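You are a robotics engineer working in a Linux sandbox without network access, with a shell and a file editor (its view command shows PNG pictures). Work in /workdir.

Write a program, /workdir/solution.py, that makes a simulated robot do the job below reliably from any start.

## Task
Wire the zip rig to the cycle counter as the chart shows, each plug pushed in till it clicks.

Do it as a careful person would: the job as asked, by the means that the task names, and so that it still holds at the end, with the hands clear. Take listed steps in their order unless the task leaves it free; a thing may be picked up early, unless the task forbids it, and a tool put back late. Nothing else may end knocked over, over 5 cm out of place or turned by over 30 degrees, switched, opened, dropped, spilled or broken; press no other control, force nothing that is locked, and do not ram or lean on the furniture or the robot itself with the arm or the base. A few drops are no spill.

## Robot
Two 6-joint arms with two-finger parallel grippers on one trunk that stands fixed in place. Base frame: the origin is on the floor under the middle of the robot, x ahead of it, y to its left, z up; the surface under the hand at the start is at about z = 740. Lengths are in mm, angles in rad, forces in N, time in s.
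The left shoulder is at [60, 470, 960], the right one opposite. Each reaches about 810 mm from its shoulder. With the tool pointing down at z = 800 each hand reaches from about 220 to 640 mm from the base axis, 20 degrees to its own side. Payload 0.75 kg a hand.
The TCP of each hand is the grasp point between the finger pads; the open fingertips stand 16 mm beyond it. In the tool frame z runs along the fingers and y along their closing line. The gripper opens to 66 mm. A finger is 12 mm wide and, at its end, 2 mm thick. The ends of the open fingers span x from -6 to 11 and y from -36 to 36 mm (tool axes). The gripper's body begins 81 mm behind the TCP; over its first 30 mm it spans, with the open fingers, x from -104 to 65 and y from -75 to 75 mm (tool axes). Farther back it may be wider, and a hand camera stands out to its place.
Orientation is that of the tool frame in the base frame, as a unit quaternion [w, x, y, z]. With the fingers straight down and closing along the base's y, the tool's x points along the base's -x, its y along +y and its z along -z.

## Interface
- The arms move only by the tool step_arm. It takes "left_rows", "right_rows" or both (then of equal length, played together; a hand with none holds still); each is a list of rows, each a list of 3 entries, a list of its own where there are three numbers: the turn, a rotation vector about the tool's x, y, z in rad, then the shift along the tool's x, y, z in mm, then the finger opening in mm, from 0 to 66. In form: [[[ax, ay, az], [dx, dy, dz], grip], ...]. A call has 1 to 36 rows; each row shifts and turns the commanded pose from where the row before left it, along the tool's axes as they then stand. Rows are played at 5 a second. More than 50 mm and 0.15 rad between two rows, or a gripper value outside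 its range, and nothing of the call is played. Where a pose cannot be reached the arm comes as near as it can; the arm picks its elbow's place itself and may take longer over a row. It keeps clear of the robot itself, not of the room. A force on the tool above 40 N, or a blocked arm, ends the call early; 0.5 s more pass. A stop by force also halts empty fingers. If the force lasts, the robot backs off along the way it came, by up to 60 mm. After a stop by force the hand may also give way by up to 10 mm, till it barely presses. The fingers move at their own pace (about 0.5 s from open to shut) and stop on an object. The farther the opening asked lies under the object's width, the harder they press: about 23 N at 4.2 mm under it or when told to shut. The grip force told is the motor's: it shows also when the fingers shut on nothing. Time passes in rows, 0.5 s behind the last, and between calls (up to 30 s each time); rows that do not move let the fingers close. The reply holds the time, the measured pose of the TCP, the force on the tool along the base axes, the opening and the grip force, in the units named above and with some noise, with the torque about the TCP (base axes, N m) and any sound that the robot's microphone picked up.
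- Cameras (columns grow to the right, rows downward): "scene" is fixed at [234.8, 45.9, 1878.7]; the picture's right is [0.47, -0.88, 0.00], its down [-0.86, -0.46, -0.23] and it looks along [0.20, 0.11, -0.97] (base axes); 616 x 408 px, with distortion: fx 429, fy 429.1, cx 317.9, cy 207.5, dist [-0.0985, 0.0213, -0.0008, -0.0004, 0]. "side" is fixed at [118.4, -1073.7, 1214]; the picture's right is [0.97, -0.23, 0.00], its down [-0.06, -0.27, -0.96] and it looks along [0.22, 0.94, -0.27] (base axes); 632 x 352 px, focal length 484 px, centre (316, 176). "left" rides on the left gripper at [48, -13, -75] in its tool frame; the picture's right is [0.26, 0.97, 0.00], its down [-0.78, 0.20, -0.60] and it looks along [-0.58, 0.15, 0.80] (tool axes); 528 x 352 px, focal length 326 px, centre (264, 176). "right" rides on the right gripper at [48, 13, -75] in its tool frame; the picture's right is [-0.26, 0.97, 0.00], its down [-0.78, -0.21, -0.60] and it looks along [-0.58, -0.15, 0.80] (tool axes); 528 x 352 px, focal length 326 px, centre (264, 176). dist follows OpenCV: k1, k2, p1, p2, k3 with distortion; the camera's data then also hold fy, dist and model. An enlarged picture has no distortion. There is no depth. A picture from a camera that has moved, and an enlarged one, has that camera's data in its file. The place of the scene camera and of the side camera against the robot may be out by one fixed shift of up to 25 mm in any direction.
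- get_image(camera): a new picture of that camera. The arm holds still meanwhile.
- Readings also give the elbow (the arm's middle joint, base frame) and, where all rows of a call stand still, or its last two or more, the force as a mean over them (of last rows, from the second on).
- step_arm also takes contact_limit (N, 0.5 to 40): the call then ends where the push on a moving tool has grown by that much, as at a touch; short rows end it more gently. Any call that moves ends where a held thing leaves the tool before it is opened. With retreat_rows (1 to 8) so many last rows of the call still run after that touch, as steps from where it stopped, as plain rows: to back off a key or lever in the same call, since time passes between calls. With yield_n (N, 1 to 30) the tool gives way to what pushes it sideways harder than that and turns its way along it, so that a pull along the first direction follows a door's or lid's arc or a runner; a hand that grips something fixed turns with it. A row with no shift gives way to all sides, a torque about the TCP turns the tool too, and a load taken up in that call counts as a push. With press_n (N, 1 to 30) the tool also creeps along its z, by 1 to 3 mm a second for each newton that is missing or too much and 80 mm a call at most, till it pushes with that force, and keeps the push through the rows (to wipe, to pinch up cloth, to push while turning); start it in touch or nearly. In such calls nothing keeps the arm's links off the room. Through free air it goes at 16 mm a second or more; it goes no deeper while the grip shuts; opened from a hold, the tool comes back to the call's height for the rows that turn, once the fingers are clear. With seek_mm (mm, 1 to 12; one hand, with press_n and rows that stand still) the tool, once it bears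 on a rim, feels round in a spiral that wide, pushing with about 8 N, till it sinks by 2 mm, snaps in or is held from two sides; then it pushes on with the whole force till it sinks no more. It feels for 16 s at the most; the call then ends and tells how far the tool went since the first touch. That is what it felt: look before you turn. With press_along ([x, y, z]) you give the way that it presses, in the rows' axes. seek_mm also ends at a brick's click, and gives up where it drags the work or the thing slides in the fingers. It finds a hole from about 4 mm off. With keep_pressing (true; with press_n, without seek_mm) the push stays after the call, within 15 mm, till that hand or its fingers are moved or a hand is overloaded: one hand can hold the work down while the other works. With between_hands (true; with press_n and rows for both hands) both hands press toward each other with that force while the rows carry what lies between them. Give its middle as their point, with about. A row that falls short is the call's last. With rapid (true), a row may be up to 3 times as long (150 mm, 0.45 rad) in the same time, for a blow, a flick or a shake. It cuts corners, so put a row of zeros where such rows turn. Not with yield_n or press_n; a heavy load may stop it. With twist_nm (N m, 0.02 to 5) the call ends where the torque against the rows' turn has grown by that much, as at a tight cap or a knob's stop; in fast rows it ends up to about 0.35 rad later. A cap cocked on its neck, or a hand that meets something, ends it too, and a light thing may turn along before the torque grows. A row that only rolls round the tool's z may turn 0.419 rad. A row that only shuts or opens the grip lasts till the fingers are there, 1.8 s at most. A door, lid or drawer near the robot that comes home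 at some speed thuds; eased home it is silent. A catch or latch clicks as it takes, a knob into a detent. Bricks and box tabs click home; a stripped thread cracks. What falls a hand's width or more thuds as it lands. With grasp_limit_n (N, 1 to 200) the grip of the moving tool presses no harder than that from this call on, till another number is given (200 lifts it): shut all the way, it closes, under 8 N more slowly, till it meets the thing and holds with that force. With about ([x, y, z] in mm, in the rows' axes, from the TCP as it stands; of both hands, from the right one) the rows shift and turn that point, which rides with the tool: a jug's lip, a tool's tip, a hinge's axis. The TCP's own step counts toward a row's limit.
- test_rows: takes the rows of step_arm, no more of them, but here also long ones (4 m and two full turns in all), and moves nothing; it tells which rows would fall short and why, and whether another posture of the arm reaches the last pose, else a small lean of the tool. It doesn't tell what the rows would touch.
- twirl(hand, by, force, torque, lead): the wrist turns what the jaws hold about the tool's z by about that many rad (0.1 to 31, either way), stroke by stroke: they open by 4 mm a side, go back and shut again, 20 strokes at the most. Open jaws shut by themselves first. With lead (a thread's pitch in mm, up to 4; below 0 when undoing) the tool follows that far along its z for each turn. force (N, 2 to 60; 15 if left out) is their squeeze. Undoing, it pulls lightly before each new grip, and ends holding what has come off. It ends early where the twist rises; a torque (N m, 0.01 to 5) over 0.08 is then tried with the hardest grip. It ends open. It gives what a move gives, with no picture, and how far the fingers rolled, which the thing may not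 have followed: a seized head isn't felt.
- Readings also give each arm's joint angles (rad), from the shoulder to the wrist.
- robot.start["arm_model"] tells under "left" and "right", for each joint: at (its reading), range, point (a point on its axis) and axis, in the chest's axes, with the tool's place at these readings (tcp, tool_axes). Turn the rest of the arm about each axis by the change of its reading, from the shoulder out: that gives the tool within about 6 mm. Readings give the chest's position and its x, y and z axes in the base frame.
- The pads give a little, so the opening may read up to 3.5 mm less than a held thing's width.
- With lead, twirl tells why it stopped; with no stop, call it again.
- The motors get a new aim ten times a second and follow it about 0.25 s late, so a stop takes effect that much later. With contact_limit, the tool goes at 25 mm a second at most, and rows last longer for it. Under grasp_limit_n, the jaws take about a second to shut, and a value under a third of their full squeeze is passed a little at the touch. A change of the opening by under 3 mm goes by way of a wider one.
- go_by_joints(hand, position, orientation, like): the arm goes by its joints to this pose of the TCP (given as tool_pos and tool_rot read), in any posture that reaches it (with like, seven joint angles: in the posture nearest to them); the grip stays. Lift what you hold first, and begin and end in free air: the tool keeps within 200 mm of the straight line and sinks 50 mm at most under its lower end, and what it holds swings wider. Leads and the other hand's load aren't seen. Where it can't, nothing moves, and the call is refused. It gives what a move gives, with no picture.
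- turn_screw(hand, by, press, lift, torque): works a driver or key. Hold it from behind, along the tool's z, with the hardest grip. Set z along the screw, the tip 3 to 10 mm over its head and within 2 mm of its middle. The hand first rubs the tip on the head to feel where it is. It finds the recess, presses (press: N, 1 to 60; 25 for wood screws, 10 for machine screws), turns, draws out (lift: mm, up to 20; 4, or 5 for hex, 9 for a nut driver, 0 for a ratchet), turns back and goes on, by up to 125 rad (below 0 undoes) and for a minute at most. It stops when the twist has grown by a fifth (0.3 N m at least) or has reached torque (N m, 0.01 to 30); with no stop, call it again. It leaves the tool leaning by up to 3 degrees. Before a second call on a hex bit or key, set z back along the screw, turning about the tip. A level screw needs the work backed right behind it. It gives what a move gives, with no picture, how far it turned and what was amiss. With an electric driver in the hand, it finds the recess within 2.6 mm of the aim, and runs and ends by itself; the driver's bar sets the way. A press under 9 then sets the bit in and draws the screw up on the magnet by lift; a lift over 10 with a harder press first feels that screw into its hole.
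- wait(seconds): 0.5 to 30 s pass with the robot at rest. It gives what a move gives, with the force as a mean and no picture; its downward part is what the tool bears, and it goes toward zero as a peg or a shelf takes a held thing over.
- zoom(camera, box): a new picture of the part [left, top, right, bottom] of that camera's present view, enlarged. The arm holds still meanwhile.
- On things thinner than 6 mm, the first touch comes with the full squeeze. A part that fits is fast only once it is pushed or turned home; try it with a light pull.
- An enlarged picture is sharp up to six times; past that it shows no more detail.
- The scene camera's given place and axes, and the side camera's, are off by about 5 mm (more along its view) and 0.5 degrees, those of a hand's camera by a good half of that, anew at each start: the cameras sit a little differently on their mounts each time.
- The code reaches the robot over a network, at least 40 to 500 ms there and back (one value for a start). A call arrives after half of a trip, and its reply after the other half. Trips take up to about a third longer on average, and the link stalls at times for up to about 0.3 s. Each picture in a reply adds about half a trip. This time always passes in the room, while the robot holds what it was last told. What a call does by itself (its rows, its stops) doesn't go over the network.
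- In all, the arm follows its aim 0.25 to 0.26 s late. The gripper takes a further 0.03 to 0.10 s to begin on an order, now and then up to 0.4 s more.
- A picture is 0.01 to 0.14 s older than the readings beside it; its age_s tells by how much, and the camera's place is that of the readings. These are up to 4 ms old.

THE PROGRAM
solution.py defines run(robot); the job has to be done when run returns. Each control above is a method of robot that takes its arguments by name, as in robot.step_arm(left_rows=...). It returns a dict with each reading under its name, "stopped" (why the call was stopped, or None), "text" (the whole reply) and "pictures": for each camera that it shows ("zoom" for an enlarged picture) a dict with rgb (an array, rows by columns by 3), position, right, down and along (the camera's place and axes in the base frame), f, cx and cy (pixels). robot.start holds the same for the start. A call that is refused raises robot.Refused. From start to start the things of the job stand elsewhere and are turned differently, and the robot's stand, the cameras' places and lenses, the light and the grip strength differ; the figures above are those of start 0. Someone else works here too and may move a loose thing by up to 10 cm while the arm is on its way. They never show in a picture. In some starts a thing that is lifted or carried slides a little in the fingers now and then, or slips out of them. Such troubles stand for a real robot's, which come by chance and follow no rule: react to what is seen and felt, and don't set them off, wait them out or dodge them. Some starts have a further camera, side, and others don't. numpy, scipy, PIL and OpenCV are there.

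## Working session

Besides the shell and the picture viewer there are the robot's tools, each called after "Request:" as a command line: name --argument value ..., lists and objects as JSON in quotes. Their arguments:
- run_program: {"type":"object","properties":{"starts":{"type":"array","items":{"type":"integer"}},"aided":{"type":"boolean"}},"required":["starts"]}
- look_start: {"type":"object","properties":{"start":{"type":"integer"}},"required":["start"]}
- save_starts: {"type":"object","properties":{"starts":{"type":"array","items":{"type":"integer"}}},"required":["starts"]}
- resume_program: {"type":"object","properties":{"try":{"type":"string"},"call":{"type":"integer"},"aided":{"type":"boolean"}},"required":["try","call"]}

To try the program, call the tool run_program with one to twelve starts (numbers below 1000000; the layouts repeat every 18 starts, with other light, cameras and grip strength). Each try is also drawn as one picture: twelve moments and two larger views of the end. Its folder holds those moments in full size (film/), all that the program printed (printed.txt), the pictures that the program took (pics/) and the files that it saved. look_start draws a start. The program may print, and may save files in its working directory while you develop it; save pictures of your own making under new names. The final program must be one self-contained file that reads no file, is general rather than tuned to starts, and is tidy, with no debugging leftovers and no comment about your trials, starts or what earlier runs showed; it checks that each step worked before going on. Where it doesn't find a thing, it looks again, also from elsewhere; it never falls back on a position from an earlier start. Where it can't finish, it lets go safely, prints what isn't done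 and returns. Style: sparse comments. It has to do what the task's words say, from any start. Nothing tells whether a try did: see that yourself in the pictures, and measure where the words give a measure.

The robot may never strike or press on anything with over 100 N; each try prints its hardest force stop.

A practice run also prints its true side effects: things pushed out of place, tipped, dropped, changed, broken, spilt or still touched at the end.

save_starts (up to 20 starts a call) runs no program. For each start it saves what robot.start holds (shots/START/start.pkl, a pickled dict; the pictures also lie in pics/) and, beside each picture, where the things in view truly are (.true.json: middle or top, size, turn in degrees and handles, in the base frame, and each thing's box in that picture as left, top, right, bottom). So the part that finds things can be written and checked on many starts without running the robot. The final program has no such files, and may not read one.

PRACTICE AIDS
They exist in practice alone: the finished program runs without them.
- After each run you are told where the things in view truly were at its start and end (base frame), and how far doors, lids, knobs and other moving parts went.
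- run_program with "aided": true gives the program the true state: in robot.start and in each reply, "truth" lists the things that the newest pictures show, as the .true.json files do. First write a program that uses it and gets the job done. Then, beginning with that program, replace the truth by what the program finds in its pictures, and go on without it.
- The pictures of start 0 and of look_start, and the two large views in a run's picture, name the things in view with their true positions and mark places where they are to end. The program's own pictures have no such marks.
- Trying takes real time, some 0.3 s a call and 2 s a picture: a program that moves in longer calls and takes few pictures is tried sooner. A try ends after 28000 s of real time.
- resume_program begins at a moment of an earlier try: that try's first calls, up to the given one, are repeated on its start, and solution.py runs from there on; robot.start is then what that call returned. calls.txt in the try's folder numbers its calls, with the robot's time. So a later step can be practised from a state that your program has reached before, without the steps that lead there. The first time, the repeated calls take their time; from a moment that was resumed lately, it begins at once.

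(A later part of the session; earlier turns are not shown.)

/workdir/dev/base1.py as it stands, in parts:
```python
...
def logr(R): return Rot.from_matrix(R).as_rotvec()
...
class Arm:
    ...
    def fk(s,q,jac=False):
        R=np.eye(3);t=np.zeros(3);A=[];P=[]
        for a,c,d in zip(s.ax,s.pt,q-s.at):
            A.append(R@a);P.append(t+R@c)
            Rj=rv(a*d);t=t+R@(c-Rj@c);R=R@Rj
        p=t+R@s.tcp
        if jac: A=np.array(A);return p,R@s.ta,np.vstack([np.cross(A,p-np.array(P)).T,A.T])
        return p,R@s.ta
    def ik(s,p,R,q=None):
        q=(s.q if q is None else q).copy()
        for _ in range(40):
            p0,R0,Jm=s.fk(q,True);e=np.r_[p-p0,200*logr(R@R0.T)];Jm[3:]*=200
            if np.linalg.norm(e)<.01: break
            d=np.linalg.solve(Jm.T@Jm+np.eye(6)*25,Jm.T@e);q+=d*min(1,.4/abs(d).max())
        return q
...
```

Request:
run_program --starts '[0,1]'

```text
start 0: the program ran to its end; ended at 277 s after 236 calls; force stops 0; side effects: none; picture: runs/013_start0/film.png
truly, at the start (base frame, mm): red lead middle [449.0, 62.0, 744.0]; red plug middle [402.0, 390.0, 747.0], turned 9.0 degrees; red plug middle [505.0, -265.0, 747.0], turned -171.0 degrees; yellow lead middle [342.0, 285.0, 743.0]; yellow plug middle [388.0, 615.0, 747.0], turned -8.0 degrees; yellow plug middle [298.0, -45.0, 747.0], turned 173.0 degrees; green lead middle [455.0, 216.0, 743.0]; green plug middle [451.0, 545.0, 747.0], turned 3.0 degrees; green plug middle [432.0, -114.0, 747.0], turned -174.0 degrees; white lead middle [303.0, 101.0, 743.0]; white plug middle [258.0, 430.0, 747.0], turned 8.0 degrees; white plug middle [349.0, -229.0, 747.0], turned -172.0 degrees; orange lead middle [508.0, 246.0, 743.0]; orange plug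 middle [529.0, 578.0, 747.0], turned -4.0 degrees; orange plug middle [522.0, -85.0, 747.0], turned -171.0 degrees
truly, at the end (base frame, mm): red lead middle [449.0, 62.0, 744.0]; red plug middle [402.0, 390.0, 747.0], turned 9.0 degrees; red plug middle [505.0, -265.0, 747.0], turned -171.0 degrees; yellow lead middle [342.0, 285.0, 743.0]; yellow plug middle [388.0, 615.0, 747.0], turned -8.0 degrees; yellow plug middle [298.0, -45.0, 747.0], turned 173.0 degrees; green lead middle [455.0, 216.0, 743.0]; green plug middle [451.0, 545.0, 747.0], turned 3.0 degrees; green plug middle [430.0, -115.0, 747.0], turned -179.0 degrees; white lead middle [303.0, 101.0, 743.0]; white plug middle [258.0, 430.0, 747.0], turned 8.0 degrees; white plug middle [349.0, -229.0, 747.0], turned -172.0 degrees; orange lead middle [508.0, 246.0, 743.0]; orange plug middle [529.0, 578.0, 747.0], turned -4.0 degrees; orange plug middle [522.0, -85.0, 747.0], turned -171.0 degrees
[395.9, 304.7, 1034.8] [-0.01, 0.0, 1.0, 0.004] [0.457, 0.066, 0.0, 1.574, 0.0, 1.524, 0.456]
[-0.3 -0.3  0.  -0.1  0.   0. ]
[ 0.3  0.6 -8.9 -0.5  0.3 -0. ]
[] [ -6.3  -2.7 -21.7  -1.7   1.6   0.3]
[ -6.3  -2.8 -21.6  -1.7   1.5   0.4]
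[ -6.3  -3.  -21.4  -1.7   1.5   0.4]
[ -6.3  -3.2 -21.2  -1.7   1.5   0.3]
[] [-1.4  1.3 -8.  -0.6  1.   0.8]
[-1.7  0.9 -7.9 -0.6  1.   0.8]
[-1.4  0.6 -8.2 -0.6  1.1  0.7]
[-1.5  0.3 -8.1 -0.6  1.1  0.7]
[] [-0.2  2.8 -3.2  0.4  0.8  0.3]
[-1.8  2.3 -4.9  0.2  0.8  0. ]
[-2.   2.4 -5.2  0.2  0.8  0. ]
[-2.4  2.5 -5.6  0.2  0.8  0. ]

start 1: the program ran to its end; ended at 227 s after 236 calls; force stops 0; side effects: none; picture: runs/013_start1/film.png
truly, at the start (base frame, mm): red lead middle [341.0, 56.0, 743.0]; red plug middle [354.0, 389.0, 747.0], turned -8.0 degrees; red plug middle [325.0, -276.0, 747.0], turned 177.0 degrees; yellow lead middle [212.0, -29.0, 743.0]; yellow plug middle [198.0, 303.0, 747.0], turned 3.0 degrees; yellow plug middle [227.0, -362.0, 747.0], turned -177.0 degrees; green lead middle [446.0, 42.0, 743.0]; green plug middle [492.0, 372.0, 747.0], turned -8.0 degrees; green plug middle [400.0, -288.0, 747.0], turned 172.0 degrees; white lead middle [318.0, 119.0, 744.0]; white plug middle [393.0, 438.0, 747.0], turned -6.0 degrees; white plug middle [268.0, -207.0, 747.0], turned 169.0 degrees; orange lead middle [379.0, -49.0, 743.0]; orange plug middle [409.0, 283.0, 747.0], turned -5.0 degrees; orange plug middle [350.0, -380.0, 747.0], turned 175.0 degrees
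truly, at the end (base frame, mm): red lead middle [341.0, 56.0, 743.0]; red plug middle [354.0, 389.0, 747.0], turned -8.0 degrees; red plug middle [325.0, -276.0, 747.0], turned 177.0 degrees; yellow lead middle [212.0, -29.0, 743.0]; yellow plug middle [198.0, 303.0, 747.0], turned 3.0 degrees; yellow plug middle [227.0, -362.0, 747.0], turned -177.0 degrees; green lead middle [446.0, 42.0, 743.0]; green plug middle [492.0, 372.0, 747.0], turned -8.0 degrees; green plug middle [400.0, -288.0, 747.0], turned 172.0 degrees; white lead middle [318.0, 119.0, 744.0]; white plug middle [393.0, 438.0, 747.0], turned -6.0 degrees; white plug middle [268.0, -207.0, 747.0], turned 169.0 degrees; orange lead middle [379.0, -49.0, 743.0]; orange plug middle [409.0, 283.0, 747.0], turned -5.0 degrees; orange plug middle [350.0, -380.0, 747.0], turned 175.0 degrees
[267.8, 111.4, 1064.6] [-0.006, 0.002, 1.0, 0.009] [1.045, 0.206, 0.0, 1.288, 0.002, 1.67, 1.04]
[ 0.6 -0.9 -0.2 -0.2 -0.1  0. ]
[-0.4 -0.4  0.1 -0.2  0.2 -0. ]
[] [-2.9  0.5 -5.1 -0.6  0.5  0.5]
[-2.9  0.4 -5.3 -0.6  0.5  0.5]
[-3.   0.3 -5.9 -0.6  0.4  0.5]
[-3.1 -0.1 -6.4 -0.6  0.5  0.4]
[] [-1.1  0.7 -8.6 -0.8  1.   0.7]
[-1.4  0.3 -8.4 -0.8  1.   0.6]
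[-1.6  0.2 -8.4 -0.9  1.1  0.6]
[-1.6 -0.1 -8.3 -0.9  1.1  0.6]
[] [-2.1 -1.9 -3.3  0.2  0.6  0.3]
[-2.1 -1.9 -3.7  0.   0.6 -0.2]
[-2.1 -1.7 -3.8  0.1  0.6 -0.1]
[-2.4 -1.4 -4.2  0.1  0.8 -0.1]
```

```bash
cd /workdir && cat > w/fr.py <<'EOF'
import sys,pickle,numpy as np
sys.path.insert(0,'dev')
from base1 import *
import matplotlib
EOF
python3 w/fr.py; cat > w/fr.py <<'EOF'
import sys,pickle,numpy as np
sys.path.insert(0,'dev')
from base1 import *
np.set_printoptions(precision=1,suppress=True,linewidth=200)
class Rb: pass
for st in (0,1):
    out,am=pickle.load(open(f'runs/013_start{st}/e9.pkl','rb'))
    rb=Rb();rb.start=pickle.load(open(f'shots/{st}/start.pkl','rb'))
    A={h:Arm(rb,h) for h in ('left','right')}
    prev=None
    for d in out:
        a=A[d['hand']]
        p0,R0,Jm=a.fk(d['q'],True)
        W=np.r_[np.ones(3)/.08,np.ones(3)/.0008]
        e=np.r_[d['p']-p0,logr(d['R']@R0.T)]
        dq=np.linalg.lstsq(np.vstack([Jm*W[:,None],np.eye(6)/.0004]),np.r_[e*W,np.zeros(6)],rcond=None)[0]
        d['qm']=d['q']+dq;d['qc']=a.ik(d['cp'],d['cR'],d['q'])
        tau=-Jm.T@np.r_[d['F'],np.array(d['T'])*1000]/1000
        d['tau']=tau
        if st==int(sys.argv[1]) and prev is not None: print(d['tag'],d['hand'][0],'%.1f'%d['t'],'e',e[:3],'lag',(d['qc']-d['qm'])*1000,'mv',(d['qm']-prev['qm'])*1000,'tau',tau)
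        prev=d
    pickle.dump(out,open(f'w/fr{st}.pkl','wb'))
EOF
python3 w/fr.py 0 | head -160
```

```text
zero r 3.1 e [-0.3  0.1 -0.2] lag [  0.5  13.7 -59.1  -1.5  33.7  -0.3] mv [  559.6   874.9 -1282.9    -0.    419.3   551. ] tau [ 0.1 -0.4  1.1  0.1  2.3 -0.1]
gbj r 5.7 e [-0.4  0.5  0. ] lag [ -4.9 -35.9  -3.6  -0.7  -1.1   1.7] mv [ -188.5  -278.3  1261.8  -491.7 -1470.1   267.1] tau [-0.7 -1.   2.7  0.2  1.7  0.1]
hold r 6.7 e [-0.3  0.4 -0.5] lag [ -4.7 -34.7  -5.6   0.9   1.    0.2] mv [-0.1 -1.1  2.  -1.6 -2.1  1.5] tau [-0.7 -0.8  2.7  0.2  1.6  0.1]
hold r 8.3 e [-0.3  0.2 -0.3] lag [ -4.6 -34.3  -5.8   0.9   0.7   0.2] mv [-0.2 -0.4  0.3 -0.   0.2 -0. ] tau [-0.6 -1.   2.4  0.2  1.5  0.1]
hold r 10.5 e [-0.3 -0.  -0.1] lag [ -4.3 -33.8  -6.    0.7   0.5  -0.1] mv [-0.3 -0.4  0.2  0.2  0.3  0.3] tau [-0.4 -0.7  2.1  0.2  1.3  0.1]
rnd r 11.7 e [-0.2  0.2 -0. ] lag [ -3.1 -34.1  -4.3   3.4  -1.7  -5.8] mv [ 0.  -1.   4.6 -1.7 -3.2  9.3] tau [-0.9 -1.1  2.7  0.1  1.7 -0. ]
rnd r 12.7 e [ 0.3 -0.2 -0.2] lag [  5.2 -37.3 -17.9   8.1  -1.2 -11.8] mv [  0.9  -3.6  -0.3 -11.1   0.9 -17.9] tau [ 0.4 -3.5 -1.9 -0.2 -0.5 -0. ]
rnd r 13.6 e [0.3 0.2 0.4] lag [  0.4 -40.6 -16.3   5.   -0.3  -5.3] mv [ 0.6 -7.6 -7.4 -1.3 -3.2  1.7] tau [ 0.8 -3.  -1.7  0.  -0.5  0.1]
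rnd r 14.6 e [0.1 0.3 0.7] lag [ -2.5 -21.6 -19.5   7.6   6.8  -3.8] mv [ 0.3 -1.5 -0.9  2.9  3.2  1.8] tau [ 0.2 -0.5 -0.6  0.  -0.4  0.1]
rnd r 15.7 e [-0.3  0.3  0.5] lag [ -8.2 -37.3 -14.9  11.6  -7.4 -12.4] mv [-13.6  -7.  -12.6   2.3 -11.9   5.2] tau [-0.2 -3.5 -1.7 -0.1 -0.3  0. ]
rnd r 16.7 e [0.2 0.1 0.3] lag [ -2.2 -30.1  -8.   -7.4  -0.3   0.1] mv [-0.7 -1.4 -0.3 16.  -3.2 -6.9] tau [-0.6 -2.5 -0.7 -0.2  0.2 -0.1]
rnd r 17.7 e [0.2 0.3 0.5] lag [  5.7 -31.3   2.   -1.5   1.5   0.6] mv [ 0.2 -0.2 -0.3 -0.3  4.9  1.8] tau [-0.1 -0.5  2.1  0.2  1.3  0.1]
rnd r 19.1 e [-0.5  0.  -0.1] lag [ 5.1 -9.6 -6.3  4.1  5.1 -5.9] mv [ 37.5  31.3  55.2  26.3   7.6 -22.9] tau [ 0.2  1.3  0.5  0.   0.1 -0.1]
rnd r 20.1 e [-0.5 -0.2 -0.6] lag [ -1.7 -12.5 -13.2   6.2  -1.1   0.9] mv [ -0.3  12.7 -32.9   0.5  17.   17.4] tau [ 0.8  0.2 -2.8  0.  -1.7  0.2]
rnd r 21.1 e [-0.1  0.6  0.5] lag [ -6.2 -23.7 -13.4   0.7  -1.7  -2.6] mv [-3.7  0.9 -4.1  4.7 -3.5  6.7] tau [-0.1 -0.5 -0.7 -0.  -0.3  0.1]
rnd r 22.1 e [ 0.1 -0.2 -0.2] lag [-7.4 -5.5 -7.7 12.5  0.8 -9.5] mv [ -9.1  14.8  28.6  -3.7 -58.9   9.4] tau [0.1 2.7 2.1 0.3 0.6 0.1]
rnd r 23.3 e [ 0.4 -0.1  0.1] lag [  4.1 -33.7  -5.3   1.8   0.4  -3. ] mv [ 11.8  -0.3  37.5 -31.6  -6.2  17.6] tau [ 0.3 -1.2  2.4  0.3  1.4  0.1]
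rnd r 24.4 e [ 0.1  0.1 -0. ] lag [ -2.9  -0.3 -14.3  -7.8   0.2  -6.1] mv [  1.8   9.3   0.1  -7.    2.1 -28.2] tau [-0.5  2.6 -0.3 -0.3 -0.7 -0.2]
rnd r 25.4 e [0.3 0.2 0.6] lag [-3.4 -2.8  6.5  3.7 14.2  1.7] mv [ 10.8   1.1  -0.2 -27.9  39.1 -12.8] tau [-0.4  4.8  3.8  0.5  1.2  0.1]
rnd r 26.4 e [-0.   0.1  0.6] lag [  2.7 -22.5 -12.3  -0.3   2.8   2.4] mv [ 2.2 -0.3 -4.5 12.2 22.   4. ] tau [ 0.8 -2.1 -1.4 -0.  -0.4  0. ]
rnd r 27.6 e [ 0.1 -0.4 -0.8] lag [ -2.4 -30.3 -11.2  -1.3   0.   -1.2] mv [-37.6 -38.9   0.2  29.9  -3.2 -21. ] tau [-0.5 -1.3  1.6 -0.   1.1 -0.1]
rnd r 28.8 e [ 0.3 -0.   0. ] lag [  2.8 -32.7 -19.    3.7  -5.8  -0.2] mv [ 16.1 -32.  -21.5   8.9 -51.1  15.8] tau [ 0.5 -2.8 -1.6  0.  -0.5  0.1]
rnd r 30.0 e [0.2 0.3 0.4] lag [  0.2 -29.6 -17.3   1.5  -7.   -1.1] mv [ 0.4 -0.5 -2.4 15.2 -7.  40.2] tau [ 0.2 -2.7 -2.2 -0.2 -0.8 -0. ]
rnd r 30.9 e [-0.1  0.   0.1] lag [ -1.4 -22.3 -16.9   7.5   1.7  -7.8] mv [ 0.1  0.1 -1.2 -9.9  7.   3. ] tau [ 0.9 -0.6 -0.9  0.1 -0.4  0. ]
rnd r 31.9 e [ 0.2 -0.5  0.1] lag [ -5.2 -22.7 -16.2  -7.5  -3.7   1.7] mv [ -0.9  -0.2 -11.7   9.8  12.4 -17. ] tau [ 0.  -1.5 -1.4 -0.2 -0.5 -0. ]
rnd r 32.9 e [-0.3  0.  -0.6] lag [ -3.9 -16.5 -15.7   1.6   2.4   5.4] mv [-14.9  -0.8  -0.1  -1.    1.6   4.9] tau [-0.3 -0.3 -0.1  0.1  0.1  0.2]
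rnd r 33.9 e [-0.2  0.4  0.2] lag [  6.8 -36.5  -6.2   0.1   2.    3.7] mv [ 0.4 -2.  -0.5 -1.9 10.9  2. ] tau [-0.  -1.7  1.3  0.2  1.1  0.1]
rnd r 34.9 e [ 0.3 -0.2  0.8] lag [  4.9 -28.4 -12.7 -15.6  -4.6  12.8] mv [  0.7  -0.9   0.    1.9  10.4 -15.9] tau [ 0.3 -2.6 -2.8 -0.3 -1.  -0.1]
rnd r 35.9 e [0.8 0.1 0.4] lag [  1.6 -24.6 -11.9  -8.7  -4.8   6.7] mv [ -0.3   1.   -7.9 -12.2   3.5  -2.1] tau [ 0.8 -1.3 -2.3 -0.1 -1.  -0. ]
rnd r 36.9 e [0.6 0.1 1. ] lag [  0.9 -20.5 -18.2   0.2   1.9   4.8] mv [  0.2  -0.9  -0.7 -20.8  -1.8   0.2] tau [ 0.6 -1.6 -2.5 -0.1 -1.1  0.1]
rnd r 38.2 e [ 0.4 -0.2  0.6] lag [ -1.7 -10.6 -13.8  -9.2  -4.3   4.4] mv [-0.   0.3 -5.5  9.8  2.   6.8] tau [-0.1 -0.5 -2.8 -0.3 -1.3 -0.1]
rnd r 39.6 e [ 0.3 -0.1  0.1] lag [  6.2  -7.8 -13.1  -5.4  -1.2   8.6] mv [ 0.1  8.8 -1.   5.4  3.2  0.4] tau [ 0.9  0.6 -1.5  0.1 -1.   0.1]
rnd r 41.0 e [-0.1  0.3  0.4] lag [ -4.3  -8.  -18.2  -2.8  -1.7  -9.2] mv [-29.   24.5 -43.9 -10.5  -3.2 -10.6] tau [ 0.6  0.2 -2.6 -0.3 -1.6 -0.1]
rnd r 42.4 e [-0.2 -0.  -0.2] lag [  4.4 -19.9  -9.5  -4.3  -4.6   7.5] mv [ 11.8   0.6 -10.5  14.3  -6.9  21.2] tau [ 0.5 -0.7 -1.9  0.1 -1.   0.1]
rnd r 43.8 e [-0.   0.5  0.4] lag [  0.5 -37.  -11.2   0.5  -5.8   0.1] mv [ 0.2 -6.4 -1.9  3.2  4.8  0.3] tau [-0.1 -2.6 -0.6 -0.1  0.1 -0. ]
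rnd r 45.2 e [-0.1 -0.3 -0.1] lag [  3.4 -34.2  -5.8  -7.3  -0.2  -4.1] mv [ 15.3 -14.9  -1.   -1.4   3.6  -5.3] tau [-0.  -1.6  1.2 -0.   1.1 -0.1]
rnd r 46.5 e [ 0.1 -0.1  0.3] lag [ -5.4 -23.5  -3.9   3.3   1.  -11.1] mv [ -9.1  -0.4  15.5 -18.    1.9  -6.9] tau [-0.3 -0.   1.9 -0.1  1.2 -0.2]
rnd r 47.9 e [ 0.2 -0.1  0.5] lag [ -5.4 -16.8  -0.4  -2.7  -8.1  -0.2] mv [-0.1 -0.2  2.8 14.1  6.9 -6.9] tau [-0.8  0.6  1.1 -0.   0.7  0. ]
rnd r 49.4 e [ 0.5 -0.1  0.7] lag [  6.8 -17.1  -9.5  -6.   -4.9   0.8] mv [  3.7  -0.2  -0.3 -21.1  74.7  -2. ] tau [ 0.6 -0.9 -1.4 -0.2 -0.6 -0.1]
rnd r 50.9 e [ 0.2 -0.2 -0.3] lag [ -5.3 -32.7   2.4   0.6  -1.1  -0.8] mv [-39.7  -0.7  11.5 -17.   16.   27.8] tau [-0.3 -0.6  2.6  0.2  1.7  0. ]
rnd r 52.3 e [ 0.7 -0.3 -0. ] lag [ -0.3 -32.6  -5.2  -5.8   1.8   7.9] mv [-0.7 -7.1  2.4 -4.1 -9.1  3.1] tau [-0.6 -0.7  2.9  0.3  1.8  0.1]
rnd r 53.7 e [ 0.4 -0.3  0.3] lag [ -5.  -37.3  -8.3   0.7  -6.5  -0. ] mv [  0.3  -2.6 -11.7  -9.9 -39.7  -9.9] tau [-0.3 -2.6  0.2  0.   0.6  0.1]
rnd r 55.0 e [ 0.4 -0.2  0.4] lag [  0.3 -22.6  -7.4   4.3  -2.9  -4.7] mv [ 0.2 -0.3 -0.1 21.1 -9.  -2. ] tau [-0.  -0.1  0.7  0.2  0.3  0.1]
rnd r 56.6 e [0.1 0.6 0.7] lag [  1.8 -27.7 -12.7  -3.6  -6.7   9.7] mv [ 70.2   0.  -19.5  14.9  -3.5  10.7] tau [ 0.8 -1.9 -2.  -0.  -0.7  0.1]
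rnd r 58.0 e [0.4 0.3 1. ] lag [  3.3  -7.8 -16.8  -0.9  -4.4   4.4] mv [ 12.2   5.5  -2.    2.1 -27.9  57.4] tau [ 0.6  0.2 -2.5  0.1 -1.6  0.2]
rnd r 59.4 e [-0.1 -0.2  0.2] lag [ -6.9 -11.1  -8.4  -2.9  -7.6  -4.6] mv [-1.8  0.5 -0.8  0.2  3.4 -4.9] tau [-0.4 -0.  -2.1 -0.4 -1.2 -0.1]
rnd r 60.8 e [0.1 0.2 0.5] lag [ -2.5 -37.9  -9.2 -12.4  -6.2   9.1] mv [-15.8  -9.   -9.6  78.5  24.8 -47.4] tau [-0.4 -3.2 -2.  -0.3 -0.4 -0.1]
rnd r 62.2 e [ 0.3 -0.3 -0. ] lag [ -3.5 -31.7  -6.2  -6.3  -1.3   0.3] mv [ -8.9  -3.5   9.3 -19.7 -12.9  -3.7] tau [-0.8 -1.9  0.9 -0.1  1.1 -0.1]
rnd r 63.6 e [ 0.3 -0.2  0.1] lag [  5.1 -33.8  -6.6   0.4  -1.8  -1.7] mv [  0.2  -1.    4.8 -31.  -76.3  -0. ] tau [-0.2 -1.5  2.  -0.   1.3 -0.1]
rnd r 65.0 e [ 0.6 -0.   0.8] lag [ -3.4 -30.3  -5.6  -5.8   2.4   2. ] mv [ -0.1  -0.7   5.5   2.9   3.1 -14. ] tau [-1.1 -1.6  2.  -0.   1.5 -0. ]
rnd r 66.3 e [-0.3 -0.  -0.2] lag [  5.8 -34.9  -0.    1.7  -1.   -9.4] mv [  7.2 -13.2  16.2 -20.3  21.5 -22.6] tau [-0.7 -1.7  2.  -0.   1.6 -0. ]
rnd r 67.7 e [ 0.1  0.3 -0. ] lag [  7.1 -10.2   2.2 -13.7  -7.7  16.8] mv [ 13.6  15.2  17.1  26.4 -80.7 -15.5] tau [0.6 2.2 1.9 0.3 0.4 0.1]
rnd r 69.1 e [ 0.6 -0.2 -0.3] lag [ -3.4 -24.6  -5.8 -11.3   4.8   5.6] mv [-2.   0.4  8.9  2.7  5.2  1.9] tau [-0.7 -0.9  0.3 -0.1  0.5 -0.1]
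rnd r 70.5 e [-0.4  0.2 -0.3] lag [ -4.4 -24.1  -3.    2.3   1.3   0.6] mv [ -0.4  -0.3   0.7 -19.   21.1   7.8] tau [-0.5  0.5  1.6  0.1  0.9  0.1]
rnd r 71.9 e [-0.5  0.3 -0.5] lag [ -3.8 -18.4  -6.7 -10.5   0.7   8.7] mv [-3.9  0.3  0.   3.3 19.1 -0.8] tau [-0.3  0.3 -0.1 -0.   0.   0. ]
line r 73.1 e [ 0.1  0.2 -0.3] lag [  5.8 -35.7   2.9  -7.2   1.7   7. ] mv [  12.3  -19.    88.4 -108.1   45.7  143. ] tau [-0.1 -1.2  2.6  0.3  1.6  0. ]
line r 74.1 e [-0.2 -0.  -0.2] lag [  0.7 -30.1  -8.3   1.5   3.1  -7.6] mv [ 0.1 -0.5  1.6  0.2  0.3  1.2] tau [-0.4 -1.7  0.  -0.1  0.5 -0. ]
line r 75.2 e [-0.   0.2  0.6] lag [ -4.5 -24.1 -17.6   1.8   1.9  -8.6] mv [  0.1  -0.9  -0.4   8.7   2.9 -12.4] tau [-0.7 -2.4 -2.6 -0.4 -0.6 -0.1]
line r 76.3 e [ 0.2 -0.2 -0.6] lag [ -6.6 -18.6 -17.6   3.3  -1.2 -10.4] mv [ -2.8  -0.2  -9.9   7.5   4.9 -11.5] tau [-0.6 -1.4 -2.6 -0.4 -0.9 -0.1]
line r 77.3 e [-0.6 -0.5 -0.9] lag [ -5.3 -13.2 -17.7   2.1  -1.9  -7.6] mv [ -6.3  -0.2  -9.8  10.2   2.7 -16.1] tau [ 0.2 -1.  -2.8 -0.3 -1.3 -0.1]
line r 78.2 e [-0.1 -0.  -0.5] lag [ -6.1  -7.8 -18.6   2.4  -1.4 -10.6] mv [ -4.1  -0.1  -9.1   8.6   1.5 -10.1] tau [-0.   0.  -2.7 -0.3 -1.3 -0.1]
line r 79.2 e [-0.6  0.3 -0.1] lag [ -4.9  -7.8 -16.2   2.3  -1.2  -7.6] mv [ -6.1   5.3 -12.6   9.1   2.  -16.1] tau [ 0.2 -0.2 -2.9 -0.3 -1.4 -0.1]
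line r 80.2 e [ 0.3 -0.4  0.3] lag [ -6.9  -8.9 -16.2   4.3  -0.3 -11.6] mv [ -2.8   6.6 -10.3   6.8   1.4  -9. ] tau [ 0.4 -0.  -2.9 -0.3 -1.5 -0.1]
line r 81.1 e [ 0.3 -0.1  0.4] lag [ -5.   -8.5 -19.2   4.    0.4 -10.8] mv [ -6.7   5.   -7.4   9.1   1.8 -13.8] tau [-0.2 -0.5 -3.3 -0.4 -1.6 -0.1]
line r 82.1 e [ 0.2 -0.2  0.3] lag [ -4.7 -10.  -16.    2.9   0.8  -8.5] mv [ -5.    7.  -13.7   9.9   2.1 -15.2] tau [ 0.1  0.1 -3.  -0.4 -1.6 -0.1]
line r 83.2 e [0.4 0.3 0.5] lag [ -7.7 -11.4 -15.8   6.5   0.9 -14.3] mv [ -1.7   7.1 -10.9   5.    2.5  -6.9] tau [ 0.3 -0.2 -3.  -0.3 -1.5 -0.1]
line r 84.2 e [0.3 0.  0.5] lag [ -7.2 -10.6 -16.    4.3  -0.7 -11.1] mv [ -5.2   4.8 -10.6  10.9   4.4 -16. ] tau [-0.   0.2 -2.8 -0.3 -1.5 -0.1]
down r 85.2 e [-0.4  0.3 -0.5] lag [ -6.3 -36.  -18.    6.6   3.1 -12.4] mv [ -0.9 -28.7 -15.5  54.1  60.6 -63.2] tau [-0.5 -3.2 -2.1 -0.4 -0.4 -0.1]
down r 86.2 e [-0.3  0.1 -0.2] lag [ -6.1 -29.3 -15.9  -0.2  -3.9  -5.2] mv [-0.2 -1.5  0.1  1.7  0.3 -1.2] tau [-0.3 -2.3 -1.4 -0.3 -0.4 -0.1]
down r 87.2 e [-0.   0.2  0.1] lag [ -5.8 -23.8 -13.4   1.4  -3.2   0.7] mv [-0.3 -0.3 -0.4 -6.8 -7.4  0.1] tau [-0.1 -1.1  0.3  0.1  0.3  0.1]
down r 88.2 e [0.1 0.3 0.3] lag [ -5.7 -18.5 -11.   -0.1  -4.7   0.6] mv [-0.1 -0.1 -0.4 -3.9 -5.   6.3] tau [-0.  -0.2 -0.1  0.  -0.1  0.1]
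down r 89.2 e [0.2 0.2 0. ] lag [ -5.5 -13.5  -9.2   1.3  -4.4  -0.4] mv [-0.2  0.4  0.1 -6.9 -6.9  7.2] tau [ 0.3  1.2  0.3  0.2 -0.2  0.1]
down r 90.1 e [0.2 0.1 0.2] lag [-5.3 -7.9 -7.5 -2.2 -5.   2.2] mv [-0.2 -0.3  0.1 -2.1 -5.9  3.8] tau [ 0.3  1.3  0.2  0.1 -0.3  0. ]
down r 91.1 e [ 0.2 -0.2 -0.1] lag [-5.1 -7.7 -6.1  0.5 -4.5  1.9] mv [-0.2  5.3  0.3 -8.3 -6.9  6.8] tau [ 0.2  1.5  0.5  0.1 -0.1  0. ]
down r 92.1 e [ 0.5 -0.2  0.4] lag [-4.8 -8.6 -4.2 -3.3 -7.6  5.5] mv [-0.3  6.4 -0.3 -2.  -3.3  3. ] tau [-0.   1.3 -0.2  0.1 -0.5  0.1]
down r 93.1 e [-0.1 -0.6 -0.3] lag [-4.9 -5.5 -3.9 -0.7 -3.7  4.9] mv [  0.1   2.4   1.2  -8.5 -10.2   7.4] tau [-0.5  2.5  2.   0.2  0.6  0.1]
down r 94.1 e [ 0.1 -0.8 -0.6] lag [-4.7 -8.3 -2.5 -3.4 -7.   6.1] mv [-0.2  8.4  0.  -3.3 -2.9  5.6] tau [ 0.3  1.3  0.2  0.1 -0.3  0.1]
down r 95.0 e [ 1.  -0.1  1.1] lag [-4.3 -7.1 -1.3 -4.1 -5.4  5.4] mv [-0.4  4.4  0.1 -5.5 -7.8  7.7] tau [-0.6  2.8  2.   0.2  0.5  0.1]
down r 96.1 e [-0.2  0.6  0.5] lag [-4.3 -7.  -0.8 -5.2 -7.2  8.1] mv [-0.   5.7  0.6 -5.3 -4.3  4.4] tau [0.2 2.3 1.3 0.3 0.1 0.1]
gbj r 98.1 e [-0.6  0.3  0.5] lag [ -4.8 -23.4  -0.8  -0.7   8.3   8.9] mv [ -32.9 -377.6  363.6  115.7  909.2 1223.5] tau [-1.   0.   3.1  0.3  2.2  0.1]
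hold r 99.1 e [-0.2  0.5  0.1] lag [ -4.8 -22.1  -2.3  -0.7   7.3   8.9] mv [-0.  -1.3  1.5 -0.1  1.   0. ] tau [-0.9 -0.3  2.4  0.2  1.9  0.2]
hold r 100.7 e [ 0.1  0.2 -0.2] lag [ -3.9 -22.8  -2.3  -0.5   7.5   9.2] mv [-0.9  0.7  0.  -0.1 -0.2 -0.2] tau [-0.8 -0.2  2.4  0.2  1.9  0.1]
hold r 102.8 e [0.4 0.4 0.3] lag [ -3.8 -22.1  -3.5  -0.1   7.6   7.5] mv [-0.  -0.7  1.2 -0.4 -0.1  1.6] tau [-0.9 -0.1  2.3  0.1  1.7  0.1]
rnd r 103.8 e [ 0.2  0.1 -0.2] lag [ -6.4 -10.7 -13.6   1.5   0.1   5.8] mv [-0.2 -0.9  0.7  0.1  0.2  9.1] tau [ 0.  -0.7 -2.1 -0.4 -0.8  0.1]
rnd r 104.8 e [ 0.1  0.  -0.7] lag [ -3.5 -14.3  -8.9   0.1   1.4   0.1] mv [ 0.3  0.5 -1.4 -0.3  1.4 -0.1] tau [ 0.2 -0.5 -1.1 -0.1 -0.3  0.1]
rnd r 105.8 e [ 0.1 -0.1 -0.4] lag [  1.5 -22.3 -11.7  -1.1   7.6   0.7] mv [-0.3 -0.3 -0.1  2.1  0.5  0.2] tau [ 0.2 -1.1  0.2  0.2  1.  -0. ]
rnd r 106.8 e [ 0.1  0.  -0.1] lag [ -5.3 -22.3  -9.8   0.3   1.3  -6.1] mv [ 0.1 -0.6 -0.2  5.2  8.3  0.1] tau [-0.  -1.1 -1.8 -0.5 -0.4 -0.1]
rnd r 107.8 e [-0.1  0.4 -0.2] lag [  7.3 -25.1 -13.1   0.6   1.3  -3.7] mv [ 8.  -0.9 -4.  12.9 -1.3 -5.2] tau [ 0.4 -1.5 -1.3 -0.1  0.  -0.1]
rnd r 108.7 e [0.3 0.2 0.4] lag [  4.6 -19.2 -12.2   2.1   3.1  -3.5] mv [ 2.3 -0.9 -3.5  2.4  1.4 -0.2] tau [ 0.5 -1.2 -1.6 -0.1 -0.2 -0.1]
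rnd r 109.7 e [0.4 0.2 0.3] lag [ -4.2 -26.8  -7.4  -7.3  -0.5   6.1] mv [-3.1 -2.1 -0.1 -2.  -5.3 -0.1] tau [-0.6 -1.2  0.5 -0.3  1.   0.1]
rnd r 110.7 e [ 0.2  0.1 -0.1] lag [ -7.5 -16.3  -1.6  -2.4   2.9   2.6] mv [ -2.   -1.2  10.4 -18.6  -8.9  12.4] tau [-0.6  0.3  2.1  0.1  1.1  0.1]
rnd r 111.7 e [-0.2  0.  -0.2] lag [  4.8 -10.7   3.1  -5.5  -3.7  -9. ] mv [  5.4   0.2  23.6 -24.  -28.8 -12.3] tau [ 0.1  0.5  1.   0.2  0.2 -0.2]
rnd r 112.6 e [ 0.2 -0.   0.5] lag [-10.  -22.6 -20.   -1.7  -0.3   4.3] mv [ -8.8  -1.4  -7.6 -13.8 -19.8  -1.6] tau [-0.2 -1.6 -1.  -0.4  0.3  0.1]
rnd r 113.6 e [-0.2  0.   0.1] lag [  6.8 -21.8 -19.   -6.3  10.8   4.1] mv [  4.  -11.2  -6.4  -2.4  14.2   2.5] tau [ 0.1 -1.5 -0.7 -0.2  0.6  0.1]
rnd r 114.6 e [ 0.5 -0.  -0.1] lag [ -1.8 -17.  -13.7  -0.6   5.2  -2.3] mv [ 0.9  0.3 -2.7  1.8 14.9  0.3] tau [ 0.4 -0.9 -1.3 -0.1 -0.2 -0.1]
rnd r 115.6 e [0.5 0.2 0.1] lag [  4.6 -19.5  -8.3   0.4   3.8  -2.6] mv [ 0.4 -0.2 -1.4  1.9 11.  -0.3] tau [ 0.2 -0.7 -0.2  0.1  0.5  0.1]
rnd r 116.6 e [0.2 0.2 0.1] lag [  2.6  -2.7 -15.3  -9.3  -1.4   2.9] mv [  0.4  13.9  -1.6 -57.6 -10.6   0.1] tau [ 1.  -0.7 -3.1 -0.3 -1.7  0.1]
rnd r 117.5 e [0.2 0.3 0.1] lag [-6.5 -2.3 -2.7  0.6  0.7  7.4] mv [ -4.7  16.   14.    6.7 -33.1  30. ] tau [-0.4  1.3  1.3  0.4 -0.1  0.2]
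rnd r 118.5 e [-0.1  0.1  0.1] lag [ -4.7  -0.7 -16.   -2.6   4.   10.5] mv [-9.3 44.8  0.5 -8.2  5.3 16.9] tau [ 0.3 -0.2 -2.4 -0.5 -1.3  0.1]
rnd r 119.5 e [-0.5  0.   0.1] lag [ -3.  -10.3 -12.5  -3.1   2.6  -1.8] mv [-3.9  1.9 -8.5 23.6 14.3  0.6] tau [ 0.2 -0.7 -2.5 -0.6 -1.  -0.1]
rnd r 120.5 e [ 0.4 -0.1  0.3] lag [ -3.7  -2.4 -13.7  -2.5   3.7   5.5] mv [-34.8  12.1  -1.    0.5  25.8  10.6] tau [ 0.8 -0.3 -2.5 -0.1 -1.3  0.1]
rnd r 121.5 e [0.3 0.6 0.3] lag [ 5.8 -2.2 -2.4  0.3  1.8 -7.5] mv [ 7.2  1.8 -0.5 24.5 -0.7  1.8] tau [-0.1  0.7  0.9  0.2  0.  -0.1]
rnd r 122.6 e [0.1 0.  0.2] lag [  5.2 -19.4  -3.8  -1.4   4.3  -6.1] mv [  6.2  -0.    0.8  14.1   0.5 -12.8] tau [-0.2 -0.1  1.6  0.3  1.1 -0.1]
rnd r 123.6 e [-0.3  0.3  0.1] lag [  0.9 -27.4   0.6   3.4   3.9  -7.8] mv [  0.6 -15.8   5.2   0.8  11.  -19. ] tau [-0.6 -0.2  2.8  0.3  2.  -0.2]
rnd r 124.6 e [-0.   0.6  0. ] lag [  1.7 -21.5  -7.6   3.6   8.4  -6.9] mv [  0.3 -11.5   8.4   6.5  -7.1  -5. ] tau [-0.6 -0.5  2.4  0.2  1.8 -0.1]
rnd r 125.6 e [ 0.1  0.2 -0. ] lag [  4.5 -24.8 -20.1  -2.7   4.9   5.7] mv [ -0.7  -9.2 -16.6   1.7   2.7  -0.2] tau [ 0.1 -1.6 -0.8 -0.3  0.6  0.1]
rnd r 126.6 e [-0.5  0.3 -0.2] lag [  4.7 -24.5 -17.3  -5.8   6.5   3.5] mv [ 18.6 -10.8  -3.6 -30.9   4.4   2.4] tau [ 0.1 -1.5 -0.8 -0.3  0.5  0.1]
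rnd r 127.6 e [ 0.   0.3 -0.2] lag [ 10.  -28.1 -14.5  -2.9   2.4  -4.3] mv [ 2.6 -2.9 -0.5  6.  -0.5 -0.3] tau [ 0.3 -1.5 -0.9 -0.2  0.4 -0.1]
rnd r 129.0 e [ 0.7 -0.1  0. ] lag [  7.4 -26.1 -13.4  -1.5   1.6  -1.5] mv [ 35.8  -5.1 -19.5  12.1   7.2 -23.3] tau [ 0.3 -1.7 -1.  -0.2  0.4 -0.1]
rnd r 130.5 e [-0.1 -0.2 -0.1] lag [  7.1 -21.6 -12.7  -2.4   0.5   5.8] mv [ 21.6 -54.3  -0.9  24.8 -32.6   2.2] tau [-0.1 -1.1  0.7  0.2  1.   0.2]
rnd r 131.9 e [-0.1 -0.3 -0.1] lag [  3.3 -24.5 -18.9  -2.5   4.2   3.6] mv [  3.5 -31.9  -6.9  33.4  10.3   0.5] tau [ 0.2 -1.4 -1.1 -0.1  0.3  0.1]
rnd r 133.3 e [0.1 0.1 0. ] lag [ -5.1  -7.3 -13.3  -7.4   6.7   0.6] mv [-1.3 -0.  -0.6 -0.4  1.8 -0.3] tau [-0.4 -0.  -0.1 -0.2 -0.1  0.1]
rnd r 134.7 e [0.1 1.1 0. ] lag [  1.7 -20.7  -1.2  -3.1   0.9  -3.4] mv [ 16.1   0.2  42.9  39.6 -34.2   0.1] tau [-0.5 -0.2  1.6  0.   1.1 -0. ]
rnd r 136.0 e [0.3 0.1 0. ] lag [-4.7 -9.9 -9.3 -6.1  9.  -2.9] mv [-6.4 -0.2  1.  -9.8  5.7 -2.2] tau [-0.3 -0.1 -0.1 -0.4  0.1 -0.1]
rnd r 137.4 e [-0.1  0.3 -0.6] lag [-6.7 -4.1 -2.3 -2.4  3.6 -7.7] mv [-2.4  3.  26.5  2.6 22.7 -2.8] tau [-0.   1.2  0.9  0.2 -0.1 -0.1]
rnd r 138.8 e [ 0.1 -0.   0.1] lag [  0.7  -2.9 -16.6  -4.1   4.9  -7.1] mv [ 27.3  28.8  -0.3 -48.3  12.6 -27. ] tau [ 0.9 -0.2 -2.4 -0.2 -1.2 -0.1]
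rnd r 140.1 e [0.6 0.3 0.5] lag [ -6.9  -4.4 -14.1  -2.2   3.2  -3.5] mv [-11.1   6.3  -3.9  -1.3   6.7  -1. ] tau [ 0.2 -0.7 -3.1 -0.7 -1.3 -0. ]
rnd r 141.5 e [-0.1 -0.  -0.6] lag [-7.9 -3.6 -1.4 -3.4  5.2 -3.4] mv [-13.5   5.1   2.5   3.4  18.9  -5.8] tau [-0.3  1.   1.3  0.1  0.4 -0.1]
rnd r 142.9 e [ 0.1  0.5 -0.1] lag [ -7.2 -13.7  -9.8  -4.9  -3.    5.3] mv [ -7.6  -0.8   0.9  -2.8 -14.2   9. ] tau [ 0.  -0.8 -0.8 -0.2 -0.1  0.1]
rnd r 144.3 e [0.3 0.4 0.1] lag [ -7.5 -25.8 -15.   -1.5   4.8   0.5] mv [-18.4  -5.5 -12.1  -0.2  31.1   5.2] tau [-0.3 -1.5 -0.8 -0.5  0.7  0.1]
rnd r 145.7 e [ 0.  -0.   0.1] lag [  0.5 -13.2  -7.4  -6.8   1.1   2.7] mv [-0.1  0.  -1.2 -0.4  4.7  1.7] tau [ 0.5 -0.4 -1.7 -0.2 -0.7  0. ]
rnd r 147.1 e [0.2 0.1 0.1] lag [ -2.7 -12.5 -13.9   0.6  -1.2   3.4] mv [ 0.1  0.  -2.2 -2.1 -5.3  1.5] tau [ 0.3 -1.  -2.4 -0.4 -1.1  0.1]
rnd r 148.5 e [-0.2  0.2  0.1] lag [ -6.2  -2.6 -16.3  -0.8   3.4   3.8] mv [-20.6  27.9 -32.8  -3.2  -1.2   0.3] tau [ 0.4 -0.6 -2.8 -0.5 -1.5  0.1]
rnd r 149.9 e [-0.4 -0.2  0. ] lag [ -4.1 -23.2  -3.2  -6.2   3.6  -3.2] mv [-24.1  -4.1   0.7 -20.4  10.  -28.1] tau [-0.7 -0.3  2.2 -0.1  1.8 -0.1]
rnd r 151.3 e [0.4 0.1 0.5] lag [ -0.2 -22.9  -1.   -1.    1.2  -5.3] mv [ -0.6 -29.6  14.5  -0.4 -31.5 -25.7] tau [-0.9 -0.1  3.1  0.1  2.  -0.1]
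rnd r 152.6 e [ 0.1 -0.  -0.2] lag [ -4.6 -14.1  -9.3  -0.8   4.3   5.4] mv [-0.1 -0.8  0.8 -1.3 -5.3 14.1] tau [-0.6 -0.2  0.7 -0.2  0.4  0.1]
rnd r 154.0 e [-0.1  0.2 -0.2] lag [ 4.2 -5.4 -1.3 -4.9  1.7  4.1] mv [ 13.    2.9  10.2 -25.   -8.9  18.6] tau [-0.1  1.1  1.   0.2 -0.1  0.1]
rnd r 155.4 e [-0.2  0.2 -0.1] lag [ 2.5 -6.  -9.1 -2.9  2.8  1.5] mv [-0.1  3.8 -0.   7.3 -2.7  0.2] tau [ 0.4  0.3 -1.1  0.  -0.9 -0. ]
rnd r 156.8 e [ 0.1  0.4 -0.4] lag [ 8.  -2.7  0.3 -0.5  5.7  7.9] mv [ 5.1 38.9 32.5  8.5 21.2 24.1] tau [0.1 1.  1.  0.6 0.1 0.2]
rnd r 158.2 e [-0.1  0.2 -0.2] lag [ -2.8 -23.7 -11.4  -5.4  -2.9   8.9] mv [-10.  -26.6   0.5 -32.9  -2.4  15.8] tau [-0.3 -1.2 -0.5 -0.4  0.5  0.1]
rnd r 159.6 e [ 0.2 -0.   0.4] lag [ -1.4 -13.5 -16.2  -2.9   1.5   5.1] mv [-0.6 -0.9 -3.4 13.5 -1.6  9.1] tau [-0.1 -1.1 -1.7 -0.4 -0.5  0.1]
rnd r 161.0 e [ 0.  -0.1  0.1] lag [  2.7  -1.6 -14.2  -5.9   3.2   1.3] mv [  0.2  21.3 -11.7  -0.    4.9 -14.1] tau [ 0.7 -0.3 -2.4 -0.4 -1.2 -0.1]
rnd r 162.3 e [0.3 0.2 0.4] lag [ -0.1 -14.7 -14.1  -1.5   2.1   8. ] mv [ 0.  -0.2 -5.7  1.8 -2.  -0.1] tau [-0.  -1.  -1.9 -0.4 -0.4  0.1]
line r 163.6 e [-0.1 -0.1 -0.2] lag [  6.1 -23.7  -2.2   4.3   1.7   9.5] mv [ 53.7 -55.2  48.   66.8 -19.1  52.4] tau [-0.6 -0.4  2.4  0.4  1.7  0.1]
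line r 164.5 e [-0.1 -0.3 -0.2] lag [ -0.3 -15.3 -11.5  -2.5   2.4  -0.8] mv [ 0.2 -2.9  1.3  4.4  0.1  4.6] tau [ 0.3 -0.9 -1.5 -0.1 -0.4  0. ]
line r 165.5 e [ 0.   0.1 -0.1] lag [ -4.4  -9.5 -18.   -3.6   3.5  -6.7] mv [-2.  -0.2 -1.7 -1.2 -0.4  0.1] tau [ 0.2 -0.4 -2.1 -0.5 -1.1 -0.1]
line r 166.5 e [-0.3 -0.3 -0.2] lag [ -3.5  -5.1 -14.2  -4.8   3.8  -7.3] mv [ -6.9   1.2 -12.1  -1.2   0.5  -5. ] tau [ 0.3 -0.4 -2.7 -0.7 -1.3 -0.1]
line r 167.5 e [ 0.1 -0.2  0.4] lag [ -5.9  -4.6 -16.6  -4.5   4.1 -10.3] mv [-3.6  5.2 -5.9 -2.5  0.4 -2.7] tau [ 0.4 -0.3 -2.7 -0.7 -1.4 -0.2]
line r 168.5 e [ 0.1 -0.1 -0.1] lag [ -5.1  -4.7 -15.2  -4.9   1.8  -9. ] mv [-6.7  5.8 -9.8 -1.9  3.3 -7. ] tau [ 0.4 -0.3 -2.9 -0.6 -1.5 -0.1]
line r 169.5 e [0.2 0.4 0.4] lag [ -5.4  -3.  -17.9  -4.4   2.8  -8.2] mv [-5.5  4.  -5.9 -2.7 -0.1 -6.4] tau [ 0.2 -0.1 -2.5 -0.7 -1.4 -0.1]
line r 170.5 e [0.3 0.4 0.4] lag [ -6.3  -1.4 -19.4  -4.2   3.9  -9. ] mv [-4.9  4.1 -7.  -2.4 -0.1 -4.8] tau [ 0.4 -0.6 -2.8 -0.6 -1.3 -0.1]
line r 171.5 e [0.5 0.2 0.2] lag [ -6.2  -4.1 -17.   -4.4   3.  -10. ] mv [ -5.8   8.5 -11.1  -2.    1.9  -4.6] tau [ 0.5 -0.4 -2.6 -0.5 -1.3 -0.2]
line r 172.4 e [-0.3  0.5 -0.1] lag [ -4.4  -5.5 -17.6  -4.6   4.1 -10.2] mv [-7.5  7.2 -8.2 -1.9 -0.1 -5.4] tau [ 0.2 -0.6 -3.1 -0.8 -1.6 -0.1]
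line r 173.4 e [ 0.   0.1 -0.1] lag [ -5.8  -3.7 -18.4  -4.3   4.  -10.8] mv [-4.2  4.1 -8.1 -2.4  1.2 -4.9] tau [ 0.5 -0.5 -3.  -0.6 -1.5 -0.1]
line r 174.4 e [ 0.3  0.2 -0.1] lag [ -5.5  -3.  -20.   -3.9   5.5  -9.9] mv [-5.8  5.2 -7.3 -2.4 -0.3 -6.4] tau [ 0.4 -0.4 -2.6 -0.6 -1.3 -0.2]
down r 175.4 e [ 0.1 -0.2  0. ] lag [ -5.  -21.3 -23.7  -1.4   8.9 -12.2] mv [ -0.5 -31.4 -38.4   2.   82.3 -30.9] tau [-0.1 -1.4 -0.9 -0.4  0.5 -0.1]
down r 176.4 e [-0.  -0.2 -0.1] lag [ -5.1 -16.9 -17.4  -1.7   0.2  -7.3] mv [ 0.1  0.2 -1.7 -0.1  0.  -1.5] tau [ 0.  -1.1 -0.7 -0.2  0.1 -0.1]
down r 177.3 e [-0.3 -0.1  0.2] lag [ -4.5 -11.5 -12.8  -2.4  -2.   -4. ] mv [-0.6 -0.7 -0.1  0.4 -6.4 -0. ] tau [ 0.1 -0.5 -0.4 -0.  -0.1 -0. ]
down r 178.3 e [ 0.   0.4 -0.2] lag [-5.  -7.8 -7.7 -2.6 -1.5 -0.6] mv [ 0.5  1.1 -0.7 -0.1 -9.1 -0.1] tau [-0.2  0.4 -0.2 -0.1 -0.5  0.1]
down r 179.3 e [ 0.1  0.2 -0.5] lag [-4.6 -4.6 -3.6 -3.1 -3.   2.9] mv [-0.5  1.7  0.3  0.  -7.1 -0.1] tau [-0.2  0.6  0.1 -0.1 -0.4  0.1]
down r 180.3 e [ 0.1 -0.2  0.3] lag [-4.3 -5.1 -1.4 -2.9  0.5  2.6] mv [ -0.3   5.4   2.1  -0.6 -12.2   3.6] tau [-0.5  1.   1.1  0.1 -0.1  0.1]
down r 181.2 e [-0.  -0.2 -0.3] lag [-4.3 -3.1 -2.7 -3.5 -0.7  2.6] mv [ 0.   3.   5.4  0.2 -7.4  3.3] tau [-0.3  1.1  1.   0.2 -0.2  0.1]
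down r 182.2 e [ 0.3 -0.1  0.1] lag [-4.3 -2.4 -1.9 -3.6 -1.3  2.2] mv [-0.1  4.4  3.3 -0.4 -7.9  3.7] tau [-0.4  1.   1.   0.  -0.1  0.1]
down r 183.2 e [ 0.4  0.1 -0.2] lag [-4.  -3.7 -0.8 -4.7 -2.1  4. ] mv [-0.3  6.4  2.8  0.6 -7.7  1.6] tau [-0.3  0.9  0.9  0.1 -0.1  0.1]
down r 184.2 e [ 0.  -0.1  0.1] lag [-4.4 -4.9  0.6 -3.2 -2.4  3.5] mv [ 0.4  6.4  2.5 -2.1 -8.2  3.8] tau [-0.6  1.2  1.2  0.  -0.1  0.2]
down r 185.3 e [ 0.3  0.  -0.2] lag [-3.9 -5.   0.8 -4.  -3.   3.7] mv [-0.5  5.4  3.6  0.2 -7.8  3.1] tau [-0.1  1.3  1.3  0.3 -0.1  0.1]
down r 186.2 e [ 0.4 -0.1 -0.1] lag [-3.7 -4.4  1.5 -4.4 -2.9  4.9] mv [-0.2  4.9  2.9 -0.2 -8.6  2.1] tau [-0.2  1.4  0.9  0.1 -0.4  0.1]
gbj l 188.4 e [ 0.  -0.3 -0.1] lag [  4.4  -8.8   6.2  -7.8 -13.3   8.4] mv [ -318.9   107.     80.3   -83.7  -928.1 -1649.2] tau [0.4 2.2 2.  0.3 0.4 0.1]
hold l 189.4 e [-0.2 -0.3  0. ] lag [ 4.1 -8.6 -3.1 -6.8  0.2  8.4] mv [  0.3  -0.3   9.2  -1.  -13.5  -0. ] tau [0.2 1.7 2.4 0.2 0.7 0. ]
hold l 191.0 e [-0.4 -0.2 -0.3] lag [ 4.  -8.9 -3.5 -6.5  0.2  6.7] mv [ 0.1  0.4  0.4 -0.3  0.   1.7] tau [0.2 1.6 1.7 0.2 0.4 0. ]Traceback (most recent call last):
  File "/workdir/w/fr.py", line 4, in <module>
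    import matplotlib
ModuleNotFoundError: No module named 'matplotlib'
Traceback (most recent call last):
  File "/workdir/w/fr.py", line 20, in <module>
    if st==int(sys.argv[1]) and prev is not None: print(d['tag'],d['hand'][0],'%.1f'%d['t'],'e',e[:3],'lag',(d['qc']-d['qm'])*1000,'mv',(d['qm']-prev['qm'])*1000,'tau',tau)
                                                  ~~~~~^^^^^^^^^^^^^^^^^^^^^^^^^^^^^^^^^^^^^^^^^^^^^^^^^^^^^^^^^^^^^^^^^^^^^^^^^^^^^^^^^^^^^^^^^^^^^^^^^^^^^^^^^^^^^^^^^^^^^
BrokenPipeError: [Errno 32] Broken pipe
```

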